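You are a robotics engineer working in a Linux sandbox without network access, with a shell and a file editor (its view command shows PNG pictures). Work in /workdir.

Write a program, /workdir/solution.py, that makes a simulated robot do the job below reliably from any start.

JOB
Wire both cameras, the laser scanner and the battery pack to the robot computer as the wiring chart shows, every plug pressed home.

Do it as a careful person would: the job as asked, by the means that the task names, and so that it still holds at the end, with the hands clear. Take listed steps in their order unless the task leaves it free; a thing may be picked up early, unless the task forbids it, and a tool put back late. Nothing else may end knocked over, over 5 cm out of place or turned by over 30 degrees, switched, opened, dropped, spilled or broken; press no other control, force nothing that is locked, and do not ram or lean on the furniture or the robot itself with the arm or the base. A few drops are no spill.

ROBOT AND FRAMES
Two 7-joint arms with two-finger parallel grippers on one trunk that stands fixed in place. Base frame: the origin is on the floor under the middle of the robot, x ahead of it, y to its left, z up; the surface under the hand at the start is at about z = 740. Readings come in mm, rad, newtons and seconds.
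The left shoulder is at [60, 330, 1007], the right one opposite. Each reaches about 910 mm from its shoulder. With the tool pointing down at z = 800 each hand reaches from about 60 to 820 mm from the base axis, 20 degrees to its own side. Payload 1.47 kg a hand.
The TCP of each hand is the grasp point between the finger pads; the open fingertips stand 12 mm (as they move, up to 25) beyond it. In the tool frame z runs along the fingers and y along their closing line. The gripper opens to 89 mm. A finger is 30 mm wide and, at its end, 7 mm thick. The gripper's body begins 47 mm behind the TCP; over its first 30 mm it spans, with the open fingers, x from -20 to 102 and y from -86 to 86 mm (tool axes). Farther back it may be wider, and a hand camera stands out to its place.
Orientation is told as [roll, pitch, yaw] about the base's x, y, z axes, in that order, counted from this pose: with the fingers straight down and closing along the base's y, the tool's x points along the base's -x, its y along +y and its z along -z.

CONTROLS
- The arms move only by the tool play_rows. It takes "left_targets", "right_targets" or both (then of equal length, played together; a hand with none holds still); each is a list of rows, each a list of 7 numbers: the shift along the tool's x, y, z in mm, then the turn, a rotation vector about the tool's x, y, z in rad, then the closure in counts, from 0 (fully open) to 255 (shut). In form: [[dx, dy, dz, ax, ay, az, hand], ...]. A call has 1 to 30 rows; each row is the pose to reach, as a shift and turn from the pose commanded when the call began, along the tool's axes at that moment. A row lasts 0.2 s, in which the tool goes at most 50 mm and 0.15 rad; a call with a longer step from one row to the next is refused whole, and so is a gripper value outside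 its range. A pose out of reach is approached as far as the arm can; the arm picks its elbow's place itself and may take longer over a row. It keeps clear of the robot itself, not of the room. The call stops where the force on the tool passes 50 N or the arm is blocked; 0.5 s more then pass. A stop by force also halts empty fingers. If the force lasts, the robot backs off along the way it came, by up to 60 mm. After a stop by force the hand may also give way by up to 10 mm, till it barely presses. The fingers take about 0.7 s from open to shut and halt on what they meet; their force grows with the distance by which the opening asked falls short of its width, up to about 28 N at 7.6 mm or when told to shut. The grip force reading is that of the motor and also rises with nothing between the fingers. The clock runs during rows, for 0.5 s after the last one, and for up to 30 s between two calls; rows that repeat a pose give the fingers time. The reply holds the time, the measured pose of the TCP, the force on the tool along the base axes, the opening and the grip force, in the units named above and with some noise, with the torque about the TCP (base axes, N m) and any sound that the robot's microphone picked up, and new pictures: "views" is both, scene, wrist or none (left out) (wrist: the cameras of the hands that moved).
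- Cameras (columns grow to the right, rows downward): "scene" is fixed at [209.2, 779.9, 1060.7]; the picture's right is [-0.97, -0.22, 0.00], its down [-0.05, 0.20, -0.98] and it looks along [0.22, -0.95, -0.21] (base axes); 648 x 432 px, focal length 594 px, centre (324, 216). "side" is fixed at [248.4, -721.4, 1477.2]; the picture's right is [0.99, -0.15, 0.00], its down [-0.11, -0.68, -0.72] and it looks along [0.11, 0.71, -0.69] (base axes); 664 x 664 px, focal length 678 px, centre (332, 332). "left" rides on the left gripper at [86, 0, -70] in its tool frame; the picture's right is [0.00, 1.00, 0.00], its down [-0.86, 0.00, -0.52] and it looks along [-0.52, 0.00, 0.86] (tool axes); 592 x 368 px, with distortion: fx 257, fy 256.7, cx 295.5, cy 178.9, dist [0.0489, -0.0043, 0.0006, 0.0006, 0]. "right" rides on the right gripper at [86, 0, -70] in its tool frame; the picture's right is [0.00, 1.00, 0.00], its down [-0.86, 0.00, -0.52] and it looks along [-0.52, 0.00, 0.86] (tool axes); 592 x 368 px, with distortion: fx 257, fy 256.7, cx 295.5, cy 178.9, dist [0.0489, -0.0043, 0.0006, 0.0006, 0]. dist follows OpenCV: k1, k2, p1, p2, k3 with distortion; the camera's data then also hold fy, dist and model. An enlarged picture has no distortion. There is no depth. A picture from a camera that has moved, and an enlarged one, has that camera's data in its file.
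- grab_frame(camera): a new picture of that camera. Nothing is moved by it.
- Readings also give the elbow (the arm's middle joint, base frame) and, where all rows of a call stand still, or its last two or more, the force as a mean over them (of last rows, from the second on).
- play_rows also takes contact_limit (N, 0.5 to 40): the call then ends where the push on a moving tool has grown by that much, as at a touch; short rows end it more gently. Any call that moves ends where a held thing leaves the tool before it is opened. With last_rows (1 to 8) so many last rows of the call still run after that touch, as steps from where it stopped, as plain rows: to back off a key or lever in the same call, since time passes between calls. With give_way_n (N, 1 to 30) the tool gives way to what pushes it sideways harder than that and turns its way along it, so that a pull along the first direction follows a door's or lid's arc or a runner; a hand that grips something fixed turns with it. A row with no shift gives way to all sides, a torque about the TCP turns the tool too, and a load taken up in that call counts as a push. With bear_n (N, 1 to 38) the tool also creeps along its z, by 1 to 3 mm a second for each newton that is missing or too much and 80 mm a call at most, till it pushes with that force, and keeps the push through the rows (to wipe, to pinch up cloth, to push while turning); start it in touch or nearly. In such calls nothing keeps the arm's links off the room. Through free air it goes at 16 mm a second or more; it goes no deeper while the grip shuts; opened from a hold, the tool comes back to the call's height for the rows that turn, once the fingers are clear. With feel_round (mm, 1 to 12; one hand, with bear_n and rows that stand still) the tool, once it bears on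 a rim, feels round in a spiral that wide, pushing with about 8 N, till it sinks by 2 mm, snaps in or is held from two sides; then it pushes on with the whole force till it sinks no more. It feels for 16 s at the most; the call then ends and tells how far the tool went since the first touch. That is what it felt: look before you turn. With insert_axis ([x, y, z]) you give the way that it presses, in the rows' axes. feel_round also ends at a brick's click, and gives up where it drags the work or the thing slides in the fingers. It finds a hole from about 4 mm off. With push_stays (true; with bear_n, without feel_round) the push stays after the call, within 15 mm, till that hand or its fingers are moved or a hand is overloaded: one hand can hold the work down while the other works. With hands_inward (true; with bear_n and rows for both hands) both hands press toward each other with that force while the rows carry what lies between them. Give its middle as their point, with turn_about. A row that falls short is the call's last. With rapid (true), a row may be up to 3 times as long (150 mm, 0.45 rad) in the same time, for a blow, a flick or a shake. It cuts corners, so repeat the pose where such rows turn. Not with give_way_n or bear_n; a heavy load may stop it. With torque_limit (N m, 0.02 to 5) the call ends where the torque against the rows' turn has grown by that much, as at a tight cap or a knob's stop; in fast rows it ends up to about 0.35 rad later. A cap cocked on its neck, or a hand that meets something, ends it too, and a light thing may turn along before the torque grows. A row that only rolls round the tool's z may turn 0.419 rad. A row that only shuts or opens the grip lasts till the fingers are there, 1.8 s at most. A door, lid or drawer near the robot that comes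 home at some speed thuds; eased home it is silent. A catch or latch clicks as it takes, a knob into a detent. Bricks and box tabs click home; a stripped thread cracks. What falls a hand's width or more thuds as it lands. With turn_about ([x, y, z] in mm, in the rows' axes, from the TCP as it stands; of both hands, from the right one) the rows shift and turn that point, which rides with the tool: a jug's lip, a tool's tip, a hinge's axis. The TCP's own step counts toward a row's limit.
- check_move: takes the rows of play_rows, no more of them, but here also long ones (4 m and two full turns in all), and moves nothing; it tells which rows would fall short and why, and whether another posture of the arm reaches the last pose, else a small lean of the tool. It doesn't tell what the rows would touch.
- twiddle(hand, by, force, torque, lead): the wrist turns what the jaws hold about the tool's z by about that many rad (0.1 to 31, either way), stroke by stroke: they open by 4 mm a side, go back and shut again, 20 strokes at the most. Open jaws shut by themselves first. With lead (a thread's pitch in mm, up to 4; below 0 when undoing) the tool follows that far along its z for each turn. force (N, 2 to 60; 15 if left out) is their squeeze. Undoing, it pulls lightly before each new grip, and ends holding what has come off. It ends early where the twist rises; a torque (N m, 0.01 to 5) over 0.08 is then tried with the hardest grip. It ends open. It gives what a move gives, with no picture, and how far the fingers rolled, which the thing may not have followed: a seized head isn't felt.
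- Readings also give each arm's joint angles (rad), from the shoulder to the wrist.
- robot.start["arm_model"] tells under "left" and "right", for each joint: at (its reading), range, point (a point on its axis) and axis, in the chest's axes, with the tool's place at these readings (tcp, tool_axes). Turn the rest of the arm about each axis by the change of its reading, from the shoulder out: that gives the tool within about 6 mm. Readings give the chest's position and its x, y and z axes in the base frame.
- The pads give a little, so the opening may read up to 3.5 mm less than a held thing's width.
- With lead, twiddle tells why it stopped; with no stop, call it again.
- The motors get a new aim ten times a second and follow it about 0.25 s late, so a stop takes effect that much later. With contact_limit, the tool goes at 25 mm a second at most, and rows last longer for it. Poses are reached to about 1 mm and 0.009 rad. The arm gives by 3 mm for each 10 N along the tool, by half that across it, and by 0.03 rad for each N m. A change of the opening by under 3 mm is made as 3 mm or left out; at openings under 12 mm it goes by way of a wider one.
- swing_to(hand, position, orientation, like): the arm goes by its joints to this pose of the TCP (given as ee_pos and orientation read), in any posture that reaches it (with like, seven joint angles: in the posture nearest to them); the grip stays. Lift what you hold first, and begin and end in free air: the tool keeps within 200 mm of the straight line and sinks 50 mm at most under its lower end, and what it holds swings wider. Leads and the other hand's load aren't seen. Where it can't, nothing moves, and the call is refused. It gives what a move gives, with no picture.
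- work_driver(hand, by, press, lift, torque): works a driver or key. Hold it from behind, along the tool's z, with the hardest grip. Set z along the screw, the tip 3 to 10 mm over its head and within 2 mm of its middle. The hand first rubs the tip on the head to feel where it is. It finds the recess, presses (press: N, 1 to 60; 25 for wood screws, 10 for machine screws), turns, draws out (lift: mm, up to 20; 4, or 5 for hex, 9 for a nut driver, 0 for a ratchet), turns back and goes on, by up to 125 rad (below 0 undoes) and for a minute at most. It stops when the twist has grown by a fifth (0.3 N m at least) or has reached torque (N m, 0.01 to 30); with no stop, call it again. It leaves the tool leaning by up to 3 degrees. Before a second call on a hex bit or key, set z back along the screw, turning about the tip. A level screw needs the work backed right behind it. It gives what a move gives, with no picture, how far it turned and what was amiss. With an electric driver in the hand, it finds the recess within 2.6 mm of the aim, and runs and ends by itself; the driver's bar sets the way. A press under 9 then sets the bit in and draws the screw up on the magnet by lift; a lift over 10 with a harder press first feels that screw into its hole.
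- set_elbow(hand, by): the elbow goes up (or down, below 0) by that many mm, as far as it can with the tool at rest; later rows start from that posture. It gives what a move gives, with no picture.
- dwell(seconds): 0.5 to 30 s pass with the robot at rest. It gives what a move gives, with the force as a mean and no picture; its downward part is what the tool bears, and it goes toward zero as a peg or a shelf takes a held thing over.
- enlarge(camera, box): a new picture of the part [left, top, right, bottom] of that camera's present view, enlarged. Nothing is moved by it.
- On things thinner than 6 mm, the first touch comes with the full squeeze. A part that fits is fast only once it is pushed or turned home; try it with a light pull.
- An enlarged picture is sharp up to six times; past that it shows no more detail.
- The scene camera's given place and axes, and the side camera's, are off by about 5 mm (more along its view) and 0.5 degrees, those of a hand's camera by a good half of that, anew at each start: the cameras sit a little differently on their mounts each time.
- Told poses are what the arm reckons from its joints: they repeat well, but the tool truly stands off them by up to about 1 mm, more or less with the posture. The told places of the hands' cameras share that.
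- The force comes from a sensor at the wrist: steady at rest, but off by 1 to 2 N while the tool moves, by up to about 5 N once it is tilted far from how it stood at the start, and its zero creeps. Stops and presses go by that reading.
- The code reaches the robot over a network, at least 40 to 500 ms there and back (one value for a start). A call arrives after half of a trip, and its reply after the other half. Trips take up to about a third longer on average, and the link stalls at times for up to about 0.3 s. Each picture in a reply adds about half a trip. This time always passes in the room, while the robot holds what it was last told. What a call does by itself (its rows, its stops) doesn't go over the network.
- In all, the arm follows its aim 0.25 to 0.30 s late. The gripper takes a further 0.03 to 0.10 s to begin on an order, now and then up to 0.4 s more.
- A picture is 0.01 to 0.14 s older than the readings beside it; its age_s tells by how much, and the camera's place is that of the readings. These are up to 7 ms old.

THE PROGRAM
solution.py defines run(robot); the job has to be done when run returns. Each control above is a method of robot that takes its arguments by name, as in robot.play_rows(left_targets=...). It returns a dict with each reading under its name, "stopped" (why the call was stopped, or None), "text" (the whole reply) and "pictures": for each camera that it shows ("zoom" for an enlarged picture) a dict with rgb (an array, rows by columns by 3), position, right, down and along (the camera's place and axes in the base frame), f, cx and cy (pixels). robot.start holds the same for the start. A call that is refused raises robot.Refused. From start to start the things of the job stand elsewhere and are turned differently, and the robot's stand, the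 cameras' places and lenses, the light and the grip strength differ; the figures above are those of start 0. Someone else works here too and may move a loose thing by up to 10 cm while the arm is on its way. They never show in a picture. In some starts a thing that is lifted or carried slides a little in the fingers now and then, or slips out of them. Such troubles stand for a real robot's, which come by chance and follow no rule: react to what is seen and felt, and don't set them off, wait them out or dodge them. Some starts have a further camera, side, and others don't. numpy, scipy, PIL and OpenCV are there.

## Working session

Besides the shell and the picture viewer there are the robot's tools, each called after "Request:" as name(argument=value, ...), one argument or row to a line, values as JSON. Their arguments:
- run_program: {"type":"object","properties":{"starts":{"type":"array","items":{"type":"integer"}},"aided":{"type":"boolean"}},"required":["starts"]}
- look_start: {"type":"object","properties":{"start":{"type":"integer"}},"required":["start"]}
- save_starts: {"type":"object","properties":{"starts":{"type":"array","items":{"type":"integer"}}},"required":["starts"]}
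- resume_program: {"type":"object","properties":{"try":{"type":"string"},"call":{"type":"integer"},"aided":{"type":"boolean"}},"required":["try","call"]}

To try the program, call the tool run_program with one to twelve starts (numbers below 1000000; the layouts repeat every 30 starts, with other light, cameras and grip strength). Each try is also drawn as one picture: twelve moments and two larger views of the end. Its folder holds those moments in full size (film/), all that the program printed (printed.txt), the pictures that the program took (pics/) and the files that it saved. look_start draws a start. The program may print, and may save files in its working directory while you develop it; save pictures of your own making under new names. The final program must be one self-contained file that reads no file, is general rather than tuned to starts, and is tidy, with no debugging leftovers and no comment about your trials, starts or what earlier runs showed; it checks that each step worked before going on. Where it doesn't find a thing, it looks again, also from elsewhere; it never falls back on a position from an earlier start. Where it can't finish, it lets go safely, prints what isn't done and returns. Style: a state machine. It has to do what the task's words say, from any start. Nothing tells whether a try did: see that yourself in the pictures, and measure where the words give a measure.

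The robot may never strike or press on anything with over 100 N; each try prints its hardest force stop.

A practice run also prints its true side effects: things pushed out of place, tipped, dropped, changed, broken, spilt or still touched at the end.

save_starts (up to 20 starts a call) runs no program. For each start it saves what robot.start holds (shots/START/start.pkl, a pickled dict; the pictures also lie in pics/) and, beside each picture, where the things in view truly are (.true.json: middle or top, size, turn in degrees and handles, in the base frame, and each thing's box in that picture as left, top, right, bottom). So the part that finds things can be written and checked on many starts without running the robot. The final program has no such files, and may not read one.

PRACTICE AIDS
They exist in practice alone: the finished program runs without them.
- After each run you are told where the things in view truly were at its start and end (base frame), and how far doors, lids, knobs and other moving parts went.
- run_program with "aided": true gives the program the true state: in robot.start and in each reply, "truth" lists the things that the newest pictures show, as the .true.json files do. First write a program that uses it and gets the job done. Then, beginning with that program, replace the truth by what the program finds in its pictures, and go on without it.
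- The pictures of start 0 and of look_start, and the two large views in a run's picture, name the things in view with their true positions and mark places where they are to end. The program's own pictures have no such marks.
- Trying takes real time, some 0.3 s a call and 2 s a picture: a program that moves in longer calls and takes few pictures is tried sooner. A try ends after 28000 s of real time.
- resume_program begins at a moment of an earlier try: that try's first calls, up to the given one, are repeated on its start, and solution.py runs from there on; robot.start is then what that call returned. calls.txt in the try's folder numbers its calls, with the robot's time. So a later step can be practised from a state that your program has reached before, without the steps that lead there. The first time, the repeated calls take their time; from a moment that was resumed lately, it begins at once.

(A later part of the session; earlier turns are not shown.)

Request:
run_program(
  starts=[149,150,151,152,153,154,156,157,158,159,160,161],
)

```text
start 149: the program ran to its end; ended at 495 s after 395 calls; force stops 0; side effects: none; picture: runs/042_start149/film.png
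truly, at the start (base frame, mm): green lead middle [444.0, 80.0, 743.0]; green plug middle [469.0, 246.0, 746.0], turned -9.0 degrees; green plug middle [419.0, -85.0, 746.0], turned -9.0 degrees; red lead middle [471.0, -18.0, 743.0]; red plug middle [472.0, 128.0, 746.0], turned -1.0 degrees; red plug middle [469.0, -163.0, 746.0], turned -1.0 degrees; orange lead middle [376.0, -66.0, 743.0]; orange plug middle [409.0, 116.0, 745.0], turned -9.0 degrees; orange plug middle [343.0, -248.0, 745.0], turned -9.0 degrees; purple lead middle [368.0, -50.0, 744.0]; purple plug middle [324.0, 149.0, 745.0], turned 6.0 degrees; purple plug middle [424.0, -247.0, 745.0], turned 11.0 degrees; drive unit middle [388.0, -332.0, 771.0], turned -90.0 degrees; battery middle [495.0, -330.0, 751.0], turned -86.0 degrees; drive unit middle [388.0, -418.0, 771.0], turned -90.0 degrees; motor board middle [495.0, -410.0, 751.0], turned -93.0 degrees
truly, at the end (base frame, mm): green lead middle [594.0, 82.0, 873.0]; green plug middle [561.0, 150.0, 791.0], turned 93.0 degrees; green plug middle [575.0, 4.0, 801.0], turned -90.0 degrees; red lead middle [585.0, -79.0, 876.0]; red plug middle [575.0, -32.0, 802.0], turned 91.0 degrees; red plug middle [565.0, -106.0, 796.0], turned -122.0 degrees; orange lead middle [593.0, 130.0, 891.0]; orange plug middle [589.0, 227.0, 803.0], turned 88.0 degrees; orange plug middle [575.0, 40.0, 802.0], turned -92.0 degrees; purple lead middle [615.0, -50.0, 873.0]; purple plug middle [575.0, 76.0, 803.0], turned 89.0 degrees; purple plug middle [589.0, -183.0, 803.0], turned -88.0 degrees; drive unit middle [388.0, -332.0, 771.0], turned -90.0 degrees; battery middle [495.0, -330.0, 751.0], turned -86.0 degrees; drive unit middle [388.0,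 -418.0, 771.0], turned -90.0 degrees; motor board middle [495.0, -410.0, 751.0], turned -93.0 degrees
All eight plugs are home.

start 150: the program ran to its end; ended at 503 s after 412 calls; force stops 0; side effects: none; picture: runs/042_start150/film.png
truly, at the start (base frame, mm): green lead middle [336.0, 16.0, 743.0]; green plug middle [338.0, 184.0, 746.0], turned -1.0 degrees; green plug middle [334.0, -151.0, 746.0], turned -1.0 degrees; red lead middle [385.0, -99.0, 743.0]; red plug middle [379.0, 46.0, 746.0], turned 2.0 degrees; red plug middle [389.0, -245.0, 746.0], turned 2.0 degrees; orange lead middle [314.0, -126.0, 743.0]; orange plug middle [317.0, 59.0, 745.0], turned -8.0 degrees; orange plug middle [342.0, -308.0, 745.0], turned 12.0 degrees; purple lead middle [259.0, -62.0, 743.0]; purple plug middle [260.0, 143.0, 745.0], turned 0.0 degrees; purple plug middle [259.0, -267.0, 745.0], turned 0.0 degrees; drive unit middle [288.0, -382.0, 771.0], turned -90.0 degrees; battery middle [395.0, -380.0, 751.0], turned -86.0 degrees; drive unit middle [288.0, -468.0, 771.0], turned -90.0 degrees; motor board middle [395.0, -460.0, 751.0], turned -93.0 degrees
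truly, at the end (base frame, mm): green lead middle [484.0, 31.0, 879.0]; green plug middle [461.0, 100.0, 791.0], turned 93.0 degrees; green plug middle [475.0, -46.0, 801.0], turned -91.0 degrees; red lead middle [480.0, -129.0, 878.0]; red plug middle [475.0, -82.0, 802.0], turned 92.0 degrees; red plug middle [466.0, -157.0, 797.0], turned -130.0 degrees; orange lead middle [494.0, 81.0, 891.0]; orange plug middle [489.0, 177.0, 803.0], turned 91.0 degrees; orange plug middle [475.0, -10.0, 803.0], turned -88.0 degrees; purple lead middle [482.0, -112.0, 888.0]; purple plug middle [475.0, 26.0, 803.0], turned 91.0 degrees; purple plug middle [489.0, -233.0, 803.0], turned -92.0 degrees; drive unit middle [288.0, -382.0, 771.0], turned -90.0 degrees; battery middle [395.0, -380.0, 751.0], turned -86.0 degrees; drive unit middle [288.0, -468.0, 771.0], turned -90.0 degrees; motor board middle [395.0, -460.0, 751.0], turned -93.0 degrees
All eight plugs are home.

start 151: the program ran to its end; ended at 644 s after 507 calls; force stops 0; side effects: none; picture: runs/042_start151/film.png
truly, at the start (base frame, mm): green lead middle [345.0, 72.0, 743.0]; green plug middle [341.0, 240.0, 746.0], turned 1.0 degrees; green plug middle [349.0, -95.0, 746.0], turned 1.0 degrees; red lead middle [395.0, 95.0, 743.0]; red plug middle [390.0, 241.0, 746.0], turned 1.0 degrees; red plug middle [397.0, -50.0, 746.0], turned 1.0 degrees; orange lead middle [284.0, 107.0, 743.0]; orange plug middle [295.0, 292.0, 745.0], turned -4.0 degrees; orange plug middle [272.0, -78.0, 745.0], turned -4.0 degrees; purple lead middle [236.0, 133.0, 743.0]; purple plug middle [236.0, 338.0, 745.0], turned 0.0 degrees; purple plug middle [236.0, -73.0, 745.0], turned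 0.0 degrees; battery middle [395.0, -230.0, 751.0], turned -86.0 degrees; wiring chart middle [729.0, 137.0, 873.0], turned -98.0 degrees; drive unit middle [287.0, -232.0, 771.0], turned -90.0 degrees; top deck middle [505.0, -270.0, 748.0], turned -88.0 degrees
truly, at the end (base frame, mm): green lead middle [483.0, 179.0, 879.0]; green plug middle [461.0, 250.0, 791.0], turned 89.0 degrees; green plug middle [475.0, 104.0, 801.0], turned -91.0 degrees; red lead middle [471.0, 25.0, 877.0]; red plug middle [465.0, -6.0, 796.0], turned 64.0 degrees; red plug middle [475.0, 68.0, 802.0], turned -89.0 degrees; orange lead middle [487.0, 248.0, 887.0]; orange plug middle [489.0, 327.0, 803.0], turned 88.0 degrees; orange plug middle [475.0, 140.0, 803.0], turned -91.0 degrees; purple lead middle [487.0, 37.0, 887.0]; purple plug middle [474.0, 176.0, 803.0], turned 90.0 degrees; purple plug middle [489.0, -83.0, 802.0], turned -91.0 degrees; drive unit middle [287.0, -232.0, 771.0], turned -90.0 degrees; battery middle [395.0, -230.0, 751.0], turned -86.0 degrees; drive unit middle [287.0, -318.0, 771.0], turned -90.0 degrees; motor board middle [395.0, -310.0, 751.0], turned -93.0 degrees
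All eight plugs are home.

start 152: the program ran to its end; ended at 477 s after 396 calls; force stops 0; side effects: none; picture: runs/042_start152/film.png
truly, at the start (base frame, mm): green lead middle [326.0, 33.0, 743.0]; green plug middle [304.0, 199.0, 746.0], turned 7.0 degrees; green plug middle [347.0, -133.0, 746.0], turned 7.0 degrees; red lead middle [377.0, -79.0, 743.0]; red plug middle [347.0, 64.0, 746.0], turned 12.0 degrees; red plug middle [407.0, -221.0, 746.0], turned 12.0 degrees; orange lead middle [311.0, -84.0, 743.0]; orange plug middle [268.0, 97.0, 745.0], turned 13.0 degrees; orange plug middle [354.0, -264.0, 745.0], turned 13.0 degrees; purple lead middle [242.0, 50.0, 743.0]; purple plug middle [260.0, 254.0, 745.0], turned -5.0 degrees; purple plug middle [224.0, -155.0, 745.0], turned -5.0 degrees; battery middle [395.0, -330.0, 751.0], turned -86.0 degrees; drive unit middle [288.0, -332.0, 771.0], turned -90.0 degrees; top deck middle [505.0, -370.0, 748.0], turned -88.0 degrees; motor board middle [395.0, -410.0, 751.0], turned -93.0 degrees
truly, at the end (base frame, mm): green lead middle [479.0, 82.0, 880.0]; green plug middle [460.0, 150.0, 791.0], turned 90.0 degrees; green plug middle [475.0, 4.0, 801.0], turned -91.0 degrees; red lead middle [481.0, -59.0, 877.0]; red plug middle [475.0, -32.0, 802.0], turned 151.0 degrees; red plug middle [465.0, -106.0, 796.0], turned -121.0 degrees; orange lead middle [483.0, 147.0, 887.0]; orange plug middle [489.0, 227.0, 803.0], turned 90.0 degrees; orange plug middle [475.0, 40.0, 803.0], turned -91.0 degrees; purple lead middle [485.0, -64.0, 885.0]; purple plug middle [475.0, 76.0, 803.0], turned 90.0 degrees; purple plug middle [489.0, -183.0, 803.0], turned -88.0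 degrees; drive unit middle [288.0, -332.0, 771.0], turned -90.0 degrees; battery middle [395.0, -330.0, 751.0], turned -86.0 degrees; drive unit middle [288.0, -418.0, 771.0], turned -90.0 degrees; motor board middle [395.0, -410.0, 751.0], turned -93.0 degrees
take: the right hand ended 53 mm short (stopped in row 3 (right hand): the held thing left the tool; the commanded pose is now the measured one)
All eight plugs are home.

start 153: the program ran to its end; ended at 580 s after 412 calls; force stops 0; side effects: none; picture: runs/042_start153/film.png
truly, at the start (base frame, mm): green lead middle [367.0, -39.0, 743.0]; green plug middle [366.0, 128.0, 746.0], turned -1.0 degrees; green plug middle [380.0, -206.0, 746.0], turned 6.0 degrees; red lead middle [375.0, -134.0, 743.0]; red plug middle [376.0, 12.0, 746.0], turned 0.0 degrees; red plug middle [378.0, -280.0, 746.0], turned 4.0 degrees; orange lead middle [279.0, -166.0, 743.0]; orange plug middle [275.0, 18.0, 745.0], turned -9.0 degrees; orange plug middle [302.0, -349.0, 745.0], turned 0.0 degrees; purple lead middle [293.0, -69.0, 743.0]; purple plug middle [293.0, 136.0, 745.0], turned -1.0 degrees; purple plug middle [268.0, -269.0, 745.0], turned -20.0 degrees; battery middle [395.0, -430.0, 751.0], turned -86.0 degrees; drive unit middle [288.0, -432.0, 771.0], turned -90.0 degrees; top deck middle [505.0, -470.0, 748.0], turned -88.0 degrees; motor board middle [395.0, -510.0, 751.0], turned -93.0 degrees
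truly, at the end (base frame, mm): green lead middle [483.0, -31.0, 878.0]; green plug middle [461.0, 50.0, 791.0], turned 88.0 degrees; green plug middle [475.0, -96.0, 801.0], turned -90.0 degrees; red lead middle [490.0, -179.0, 874.0]; red plug middle [475.0, -132.0, 802.0], turned 89.0 degrees; red plug middle [465.0, -206.0, 796.0], turned -113.0 degrees; orange lead middle [497.0, 31.0, 888.0]; orange plug middle [489.0, 127.0, 803.0], turned 89.0 degrees; orange plug middle [475.0, -60.0, 803.0], turned -91.0 degrees; purple lead middle [491.0, -171.0, 876.0]; purple plug middle [475.0, -24.0, 803.0], turned 92.0 degrees; purple plug middle [489.0, -282.0, 803.0], turned -88.0 degrees; drive unit middle [288.0, -432.0, 771.0], turned -90.0 degrees; battery middle [395.0, -430.0, 751.0], turned -86.0 degrees; drive unit middle [288.0, -518.0, 771.0], turned -90.0 degrees; motor board middle [395.0, -510.0, 751.0], turned -93.0 degrees
release: the left hand ended 14 mm short (None)
All eight plugs are home.

start 154: the program ran to its end; ended at 705 s after 466 calls; force stops 0; side effects: none; picture: runs/042_start154/film.png
truly, at the start (base frame, mm): green lead middle [512.0, 75.0, 743.0]; green plug middle [490.0, 241.0, 746.0], turned 7.0 degrees; green plug middle [533.0, -91.0, 746.0], turned 7.0 degrees; red lead middle [550.0, 123.0, 743.0]; red plug middle [548.0, 269.0, 746.0], turned 0.0 degrees; red plug middle [550.0, -23.0, 746.0], turned 0.0 degrees; orange lead middle [431.0, 80.0, 743.0]; orange plug middle [425.0, 266.0, 745.0], turned 2.0 degrees; orange plug middle [436.0, -105.0, 745.0], turned 2.0 degrees; purple lead middle [383.0, 16.0, 743.0]; purple plug middle [378.0, 222.0, 745.0], turned 1.0 degrees; purple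 plug middle [388.0, -189.0, 745.0], turned 1.0 degrees; drive unit middle [437.0, -282.0, 771.0], turned -90.0 degrees; battery middle [545.0, -280.0, 751.0], turned -86.0 degrees; drive unit middle [437.0, -368.0, 771.0], turned -90.0 degrees; motor board middle [545.0, -360.0, 751.0], turned -93.0 degrees
truly, at the end (base frame, mm): green lead middle [640.0, 132.0, 875.0]; green plug middle [611.0, 200.0, 791.0], turned 91.0 degrees; green plug middle [625.0, 54.0, 801.0], turned -91.0 degrees; red lead middle [626.0, -32.0, 875.0]; red plug middle [615.0, -56.0, 796.0], turned 97.0 degrees; red plug middle [625.0, 18.0, 802.0], turned -92.0 degrees; orange lead middle [644.0, 179.0, 890.0]; orange plug middle [639.0, 277.0, 803.0], turned 88.0 degrees; orange plug middle [625.0, 90.0, 802.0], turned -90.0 degrees; purple lead middle [655.0, 2.0, 882.0]; purple plug middle [625.0, 126.0, 803.0], turned 88.0 degrees; purple plug middle [639.0, -133.0, 802.0], turned -92.0 degrees; drive unit middle [437.0, -282.0, 771.0], turned -90.0 degrees; battery middle [545.0, -280.0, 751.0], turned -86.0 degrees; drive unit middle [437.0, -368.0, 771.0], turned -90.0 degrees; motor board middle [545.0, -360.0, 751.0], turned -93.0 degrees
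All eight plugs are home.

start 156: the program ran to its end; ended at 584 s after 472 calls; force stops 0; side effects: none; picture: runs/042_start156/film.png
truly, at the start (base frame, mm): green lead middle [394.0, 6.0, 743.0]; green plug middle [356.0, 168.0, 746.0], turned 14.0 degrees; green plug middle [399.0, -157.0, 746.0], turned -10.0 degrees; red lead middle [402.0, 121.0, 745.0]; red plug middle [430.0, 257.0, 746.0], turned 4.0 degrees; red plug middle [313.0, 13.0, 747.0], turned -51.0 degrees; orange lead middle [339.0, 52.0, 743.0]; orange plug middle [338.0, 237.0, 745.0], turned 0.0 degrees; orange plug middle [340.0, -134.0, 745.0], turned 0.0 degrees; purple lead middle [302.0, -8.0, 743.0]; purple plug middle [299.0, 198.0, 745.0], turned 1.0 degrees; purple plug middle [309.0, -213.0, 745.0], turned 1.0 degrees; drive unit middle [337.0, -282.0, 771.0], turned -90.0 degrees; battery middle [445.0, -280.0, 751.0], turned -86.0 degrees
truly, at the end (base frame, mm): green lead middle [545.0, 130.0, 872.0]; green plug middle [511.0, 200.0, 791.0], turned 89.0 degrees; green plug middle [525.0, 54.0, 801.0], turned -91.0 degrees; red lead middle [517.0, -30.0, 878.0]; red plug middle [525.0, 18.0, 803.0], turned 88.0 degrees; red plug middle [514.0, -56.0, 796.0], turned 179.0 degrees; orange lead middle [549.0, 199.0, 883.0]; orange plug middle [539.0, 277.0, 803.0], turned 92.0 degrees; orange plug middle [525.0, 90.0, 803.0], turned -91.0 degrees; purple lead middle [522.0, 10.0, 848.0]; purple plug middle [525.0, 126.0, 803.0], turned 91.0 degrees; purple plug middle [539.0, -133.0, 803.0], turned -88.0 degrees; drive unit middle [337.0, -282.0, 771.0], turned -90.0 degrees; battery middle [445.0, -280.0, 751.0], turned -86.0 degrees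; drive unit middle [337.0, -368.0, 771.0], turned -90.0 degrees; motor board middle [445.0, -360.0, 751.0], turned -93.0 degrees
All eight plugs are home.

start 157: the program ran to its end; ended at 604 s after 454 calls; force stops 0; side effects: none; picture: runs/042_start157/film.png
truly, at the start (base frame, mm): green lead middle [505.0, -46.0, 743.0]; green plug middle [481.0, 119.0, 746.0], turned 8.0 degrees; green plug middle [528.0, -212.0, 746.0], turned 8.0 degrees; red lead middle [537.0, 102.0, 743.0]; red plug middle [525.0, 248.0, 746.0], turned 4.0 degrees; red plug middle [547.0, -43.0, 746.0], turned 4.0 degrees; orange lead middle [442.0, -62.0, 743.0]; orange plug middle [427.0, 123.0, 745.0], turned 4.0 degrees; orange plug middle [455.0, -247.0, 745.0], turned 4.0 degrees; purple lead middle [385.0, -18.0, 743.0]; purple plug middle [395.0, 187.0, 745.0], turned -3.0 degrees; purple plug middle [375.0, -223.0, 745.0], turned -3.0 degrees; drive unit middle [437.0, -332.0, 771.0], turned -90.0 degrees; battery middle [545.0, -330.0, 751.0], turned -86.0 degrees; drive unit middle [437.0, -418.0, 771.0], turned -90.0 degrees; motor board middle [545.0, -410.0, 751.0], turned -93.0 degrees
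truly, at the end (base frame, mm): green lead middle [638.0, 81.0, 877.0]; green plug middle [611.0, 150.0, 791.0], turned 90.0 degrees; green plug middle [625.0, 4.0, 801.0], turned -90.0 degrees; red lead middle [629.0, -80.0, 875.0]; red plug middle [615.0, -106.0, 796.0], turned 86.0 degrees; red plug middle [625.0, -32.0, 802.0], turned -88.0 degrees; orange lead middle [621.0, 134.0, 827.0]; orange plug middle [639.0, 227.0, 802.0], turned 88.0 degrees; orange plug middle [625.0, 40.0, 803.0], turned -91.0 degrees; purple lead middle [651.0, -49.0, 885.0]; purple plug middle [625.0, 76.0, 803.0], turned 88.0 degrees; purple plug middle [639.0, -183.0, 803.0], turned -89.0 degrees; drive unit middle [437.0, -332.0, 771.0], turned -90.0 degrees; battery middle [545.0, -330.0, 751.0], turned -86.0 degrees; drive unit middle [437.0, -418.0, 771.0], turned -90.0 degrees; motor board middle [545.0, -410.0, 751.0], turned -93.0 degrees
All eight plugs are home.

start 158: the program ran to its end; ended at 534 s after 425 calls; force stops 0; side effects: none; picture: runs/042_start158/film.png
truly, at the start (base frame, mm): green lead middle [389.0, 187.0, 743.0]; green plug middle [404.0, 353.0, 746.0], turned -5.0 degrees; green plug middle [373.0, 20.0, 746.0], turned -5.0 degrees; red lead middle [428.0, 65.0, 743.0]; red plug middle [422.0, 211.0, 746.0], turned 2.0 degrees; red plug middle [432.0, -80.0, 746.0], turned 2.0 degrees; orange lead middle [329.0, 148.0, 743.0]; orange plug middle [334.0, 333.0, 745.0], turned -2.0 degrees; orange plug middle [323.0, -38.0, 745.0], turned -2.0 degrees; purple lead middle [276.0, 59.0, 743.0]; purple plug middle [269.0, 265.0, 745.0], turned 2.0 degrees; purple plug middle [282.0, -146.0, 745.0], turned 2.0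 degrees; wiring chart middle [744.0, 25.0, 873.0], turned -93.0 degrees; battery middle [445.0, -230.0, 751.0], turned -86.0 degrees; drive unit middle [337.0, -232.0, 771.0], turned -90.0 degrees; top deck middle [555.0, -270.0, 748.0], turned -88.0 degrees
truly, at the end (base frame, mm): green lead middle [548.0, 178.0, 872.0]; green plug middle [511.0, 250.0, 791.0], turned 93.0 degrees; green plug middle [525.0, 104.0, 801.0], turned -90.0 degrees; red lead middle [531.0, 40.0, 877.0]; red plug middle [525.0, 68.0, 802.0], turned 148.0 degrees; red plug middle [515.0, -6.0, 796.0], turned -91.0 degrees; orange lead middle [525.0, 202.0, 843.0]; orange plug middle [525.0, 140.0, 803.0], turned 90.0 degrees; orange plug middle [539.0, 327.0, 803.0], turned -90.0 degrees; purple lead middle [532.0, 44.0, 883.0]; purple plug middle [525.0, 176.0, 803.0], turned 89.0 degrees; purple plug middle [539.0, -83.0, 803.0], turned -90.0 degrees; drive unit middle [337.0, -232.0, 771.0], turned -90.0 degrees; battery middle [445.0, -230.0, 751.0], turned -86.0 degrees; drive unit middle [337.0, -318.0, 771.0], turned -90.0 degrees; motor board middle [445.0, -310.0, 751.0], turned -93.0 degrees
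All eight plugs are home.

start 159: the program ran to its end; ended at 512 s after 389 calls; force stops 0; side effects: none; picture: runs/042_start159/film.png
truly, at the start (base frame, mm): green lead middle [349.0, 56.0, 743.0]; green plug middle [346.0, 224.0, 746.0], turned -2.0 degrees; green plug middle [354.0, -111.0, 746.0], turned 0.0 degrees; red lead middle [394.0, 79.0, 743.0]; red plug middle [389.0, 225.0, 746.0], turned 1.0 degrees; red plug middle [397.0, -67.0, 746.0], turned 2.0 degrees; orange lead middle [298.0, -3.0, 743.0]; orange plug middle [300.0, 183.0, 745.0], turned 0.0 degrees; orange plug middle [294.0, -188.0, 745.0], turned 2.0 degrees; purple lead middle [286.0, -57.0, 744.0]; purple plug middle [255.0, 144.0, 745.0], turned 0.0 degrees; purple plug middle [326.0, -257.0, 745.0], turned 7.0 degrees; battery middle [395.0, -330.0, 751.0], turned -86.0 degrees; drive unit middle [288.0, -332.0, 771.0], turned -90.0 degrees; top deck middle [505.0, -370.0, 748.0], turned -88.0 degrees; motor board middle [395.0, -410.0, 751.0], turned -93.0 degrees
truly, at the end (base frame, mm): green lead middle [491.0, 82.0, 875.0]; green plug middle [461.0, 150.0, 790.0], turned 90.0 degrees; green plug middle [475.0, 4.0, 801.0], turned -90.0 degrees; red lead middle [476.0, -82.0, 874.0]; red plug middle [465.0, -105.0, 796.0], turned 129.0 degrees; red plug middle [475.0, -32.0, 802.0], turned -120.0 degrees; orange lead middle [490.0, 147.0, 888.0]; orange plug middle [489.0, 227.0, 803.0], turned 91.0 degrees; orange plug middle [475.0, 40.0, 803.0], turned -91.0 degrees; purple lead middle [511.0, -47.0, 877.0]; purple plug middle [475.0, 76.0, 803.0], turned 90.0 degrees; purple plug middle [489.0, -183.0, 802.0], turned -89.0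 degrees; drive unit middle [288.0, -332.0, 771.0], turned -90.0 degrees; battery middle [395.0, -330.0, 751.0], turned -86.0 degrees; drive unit middle [288.0, -418.0, 771.0], turned -90.0 degrees; motor board middle [395.0, -410.0, 751.0], turned -93.0 degrees
All eight plugs are home.

start 160: the program ran to its end; ended at 518 s after 426 calls; force stops 0; side effects: none; picture: runs/042_start160/film.png
truly, at the start (base frame, mm): green lead middle [468.0, -15.0, 743.0]; green plug middle [465.0, 152.0, 746.0], turned 1.0 degrees; green plug middle [471.0, -182.0, 746.0], turned 1.0 degrees; red lead middle [546.0, -40.0, 743.0]; red plug middle [552.0, 106.0, 746.0], turned -3.0 degrees; red plug middle [539.0, -186.0, 746.0], turned -3.0 degrees; orange lead middle [432.0, -76.0, 743.0]; orange plug middle [427.0, 109.0, 745.0], turned 1.0 degrees; orange plug middle [437.0, -261.0, 745.0], turned 1.0 degrees; purple lead middle [375.0, -77.0, 743.0]; purple plug middle [361.0, 128.0, 745.0], turned 4.0 degrees; purple plug middle [388.0, -282.0, 745.0], turned 4.0 degrees; drive unit middle [438.0, -382.0, 771.0], turned -90.0 degrees; battery middle [545.0, -380.0, 751.0], turned -86.0 degrees; drive unit middle [438.0, -468.0, 771.0], turned -90.0 degrees; motor board middle [545.0, -460.0, 751.0], turned -93.0 degrees
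truly, at the end (base frame, mm): green lead middle [634.0, 18.0, 877.0]; green plug middle [611.0, 100.0, 791.0], turned 89.0 degrees; green plug middle [625.0, -46.0, 801.0], turned -89.0 degrees; red lead middle [635.0, -134.0, 872.0]; red plug middle [615.0, -156.0, 796.0], turned 91.0 degrees; red plug middle [625.0, -82.0, 802.0], turned -91.0 degrees; orange lead middle [640.0, 95.0, 890.0]; orange plug middle [639.0, 177.0, 803.0], turned 91.0 degrees; orange plug middle [625.0, -10.0, 803.0], turned -91.0 degrees; purple lead middle [641.0, -101.0, 888.0]; purple plug middle [625.0, 26.0, 803.0], turned 89.0 degrees; purple plug middle [639.0, -233.0, 803.0], turned -90.0 degrees; drive unit middle [438.0, -382.0, 771.0], turned -90.0 degrees; battery middle [545.0, -380.0, 751.0], turned -86.0 degrees; drive unit middle [438.0, -468.0, 771.0], turned -90.0 degrees; motor board middle [545.0, -460.0, 751.0], turned -93.0 degrees
truly, parts that move: light switch turns from -7 (shut) to 7 (open) degrees: 7 at the start, 7 to 7 on the way, 7 at the end
All eight plugs are home.

start 161: the program ran to its end; ended at 484 s after 413 calls; force stops 0; side effects: none; picture: runs/042_start161/film.png
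truly, at the start (base frame, mm): green lead middle [420.0, 117.0, 743.0]; green plug middle [406.0, 283.0, 746.0], turned 4.0 degrees; green plug middle [444.0, -49.0, 746.0], turned 10.0 degrees; red lead middle [482.0, -25.0, 743.0]; red plug middle [482.0, 120.0, 746.0], turned 0.0 degrees; red plug middle [480.0, -171.0, 746.0], turned 0.0 degrees; orange lead middle [408.0, 19.0, 743.0]; orange plug middle [393.0, 203.0, 745.0], turned 4.0 degrees; orange plug middle [423.0, -167.0, 745.0], turned 5.0 degrees; purple lead middle [336.0, 53.0, 743.0]; purple plug middle [350.0, 258.0, 745.0], turned -4.0 degrees; purple plug middle [323.0, -152.0, 745.0], turned -4.0 degrees; drive unit middle [387.0, -282.0, 771.0], turned -90.0 degrees; battery middle [495.0, -280.0, 751.0], turned -86.0 degrees; drive unit middle [387.0, -368.0, 771.0], turned -90.0 degrees; motor board middle [495.0, -360.0, 751.0], turned -93.0 degrees
truly, at the end (base frame, mm): green lead middle [587.0, 133.0, 877.0]; green plug middle [561.0, 200.0, 791.0], turned 90.0 degrees; green plug middle [575.0, 54.0, 801.0], turned -90.0 degrees; red lead middle [573.0, -11.0, 879.0]; red plug middle [574.0, 18.0, 802.0], turned 61.0 degrees; red plug middle [565.0, -56.0, 796.0], turned -91.0 degrees; orange lead middle [594.0, 194.0, 888.0]; orange plug middle [589.0, 277.0, 802.0], turned 91.0 degrees; orange plug middle [575.0, 90.0, 803.0], turned -89.0 degrees; purple lead middle [599.0, 1.0, 885.0]; purple plug middle [574.0, 126.0, 803.0], turned 91.0 degrees; purple plug middle [589.0, -133.0, 803.0], turned -91.0 degrees; drive unit middle [387.0, -282.0, 771.0], turned -90.0 degrees; battery middle [495.0, -280.0, 751.0], turned -86.0 degrees; drive unit middle [387.0, -368.0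, 771.0], turned -90.0 degrees; motor board middle [495.0, -360.0, 751.0], turned -93.0 degrees
All eight plugs are home.
```

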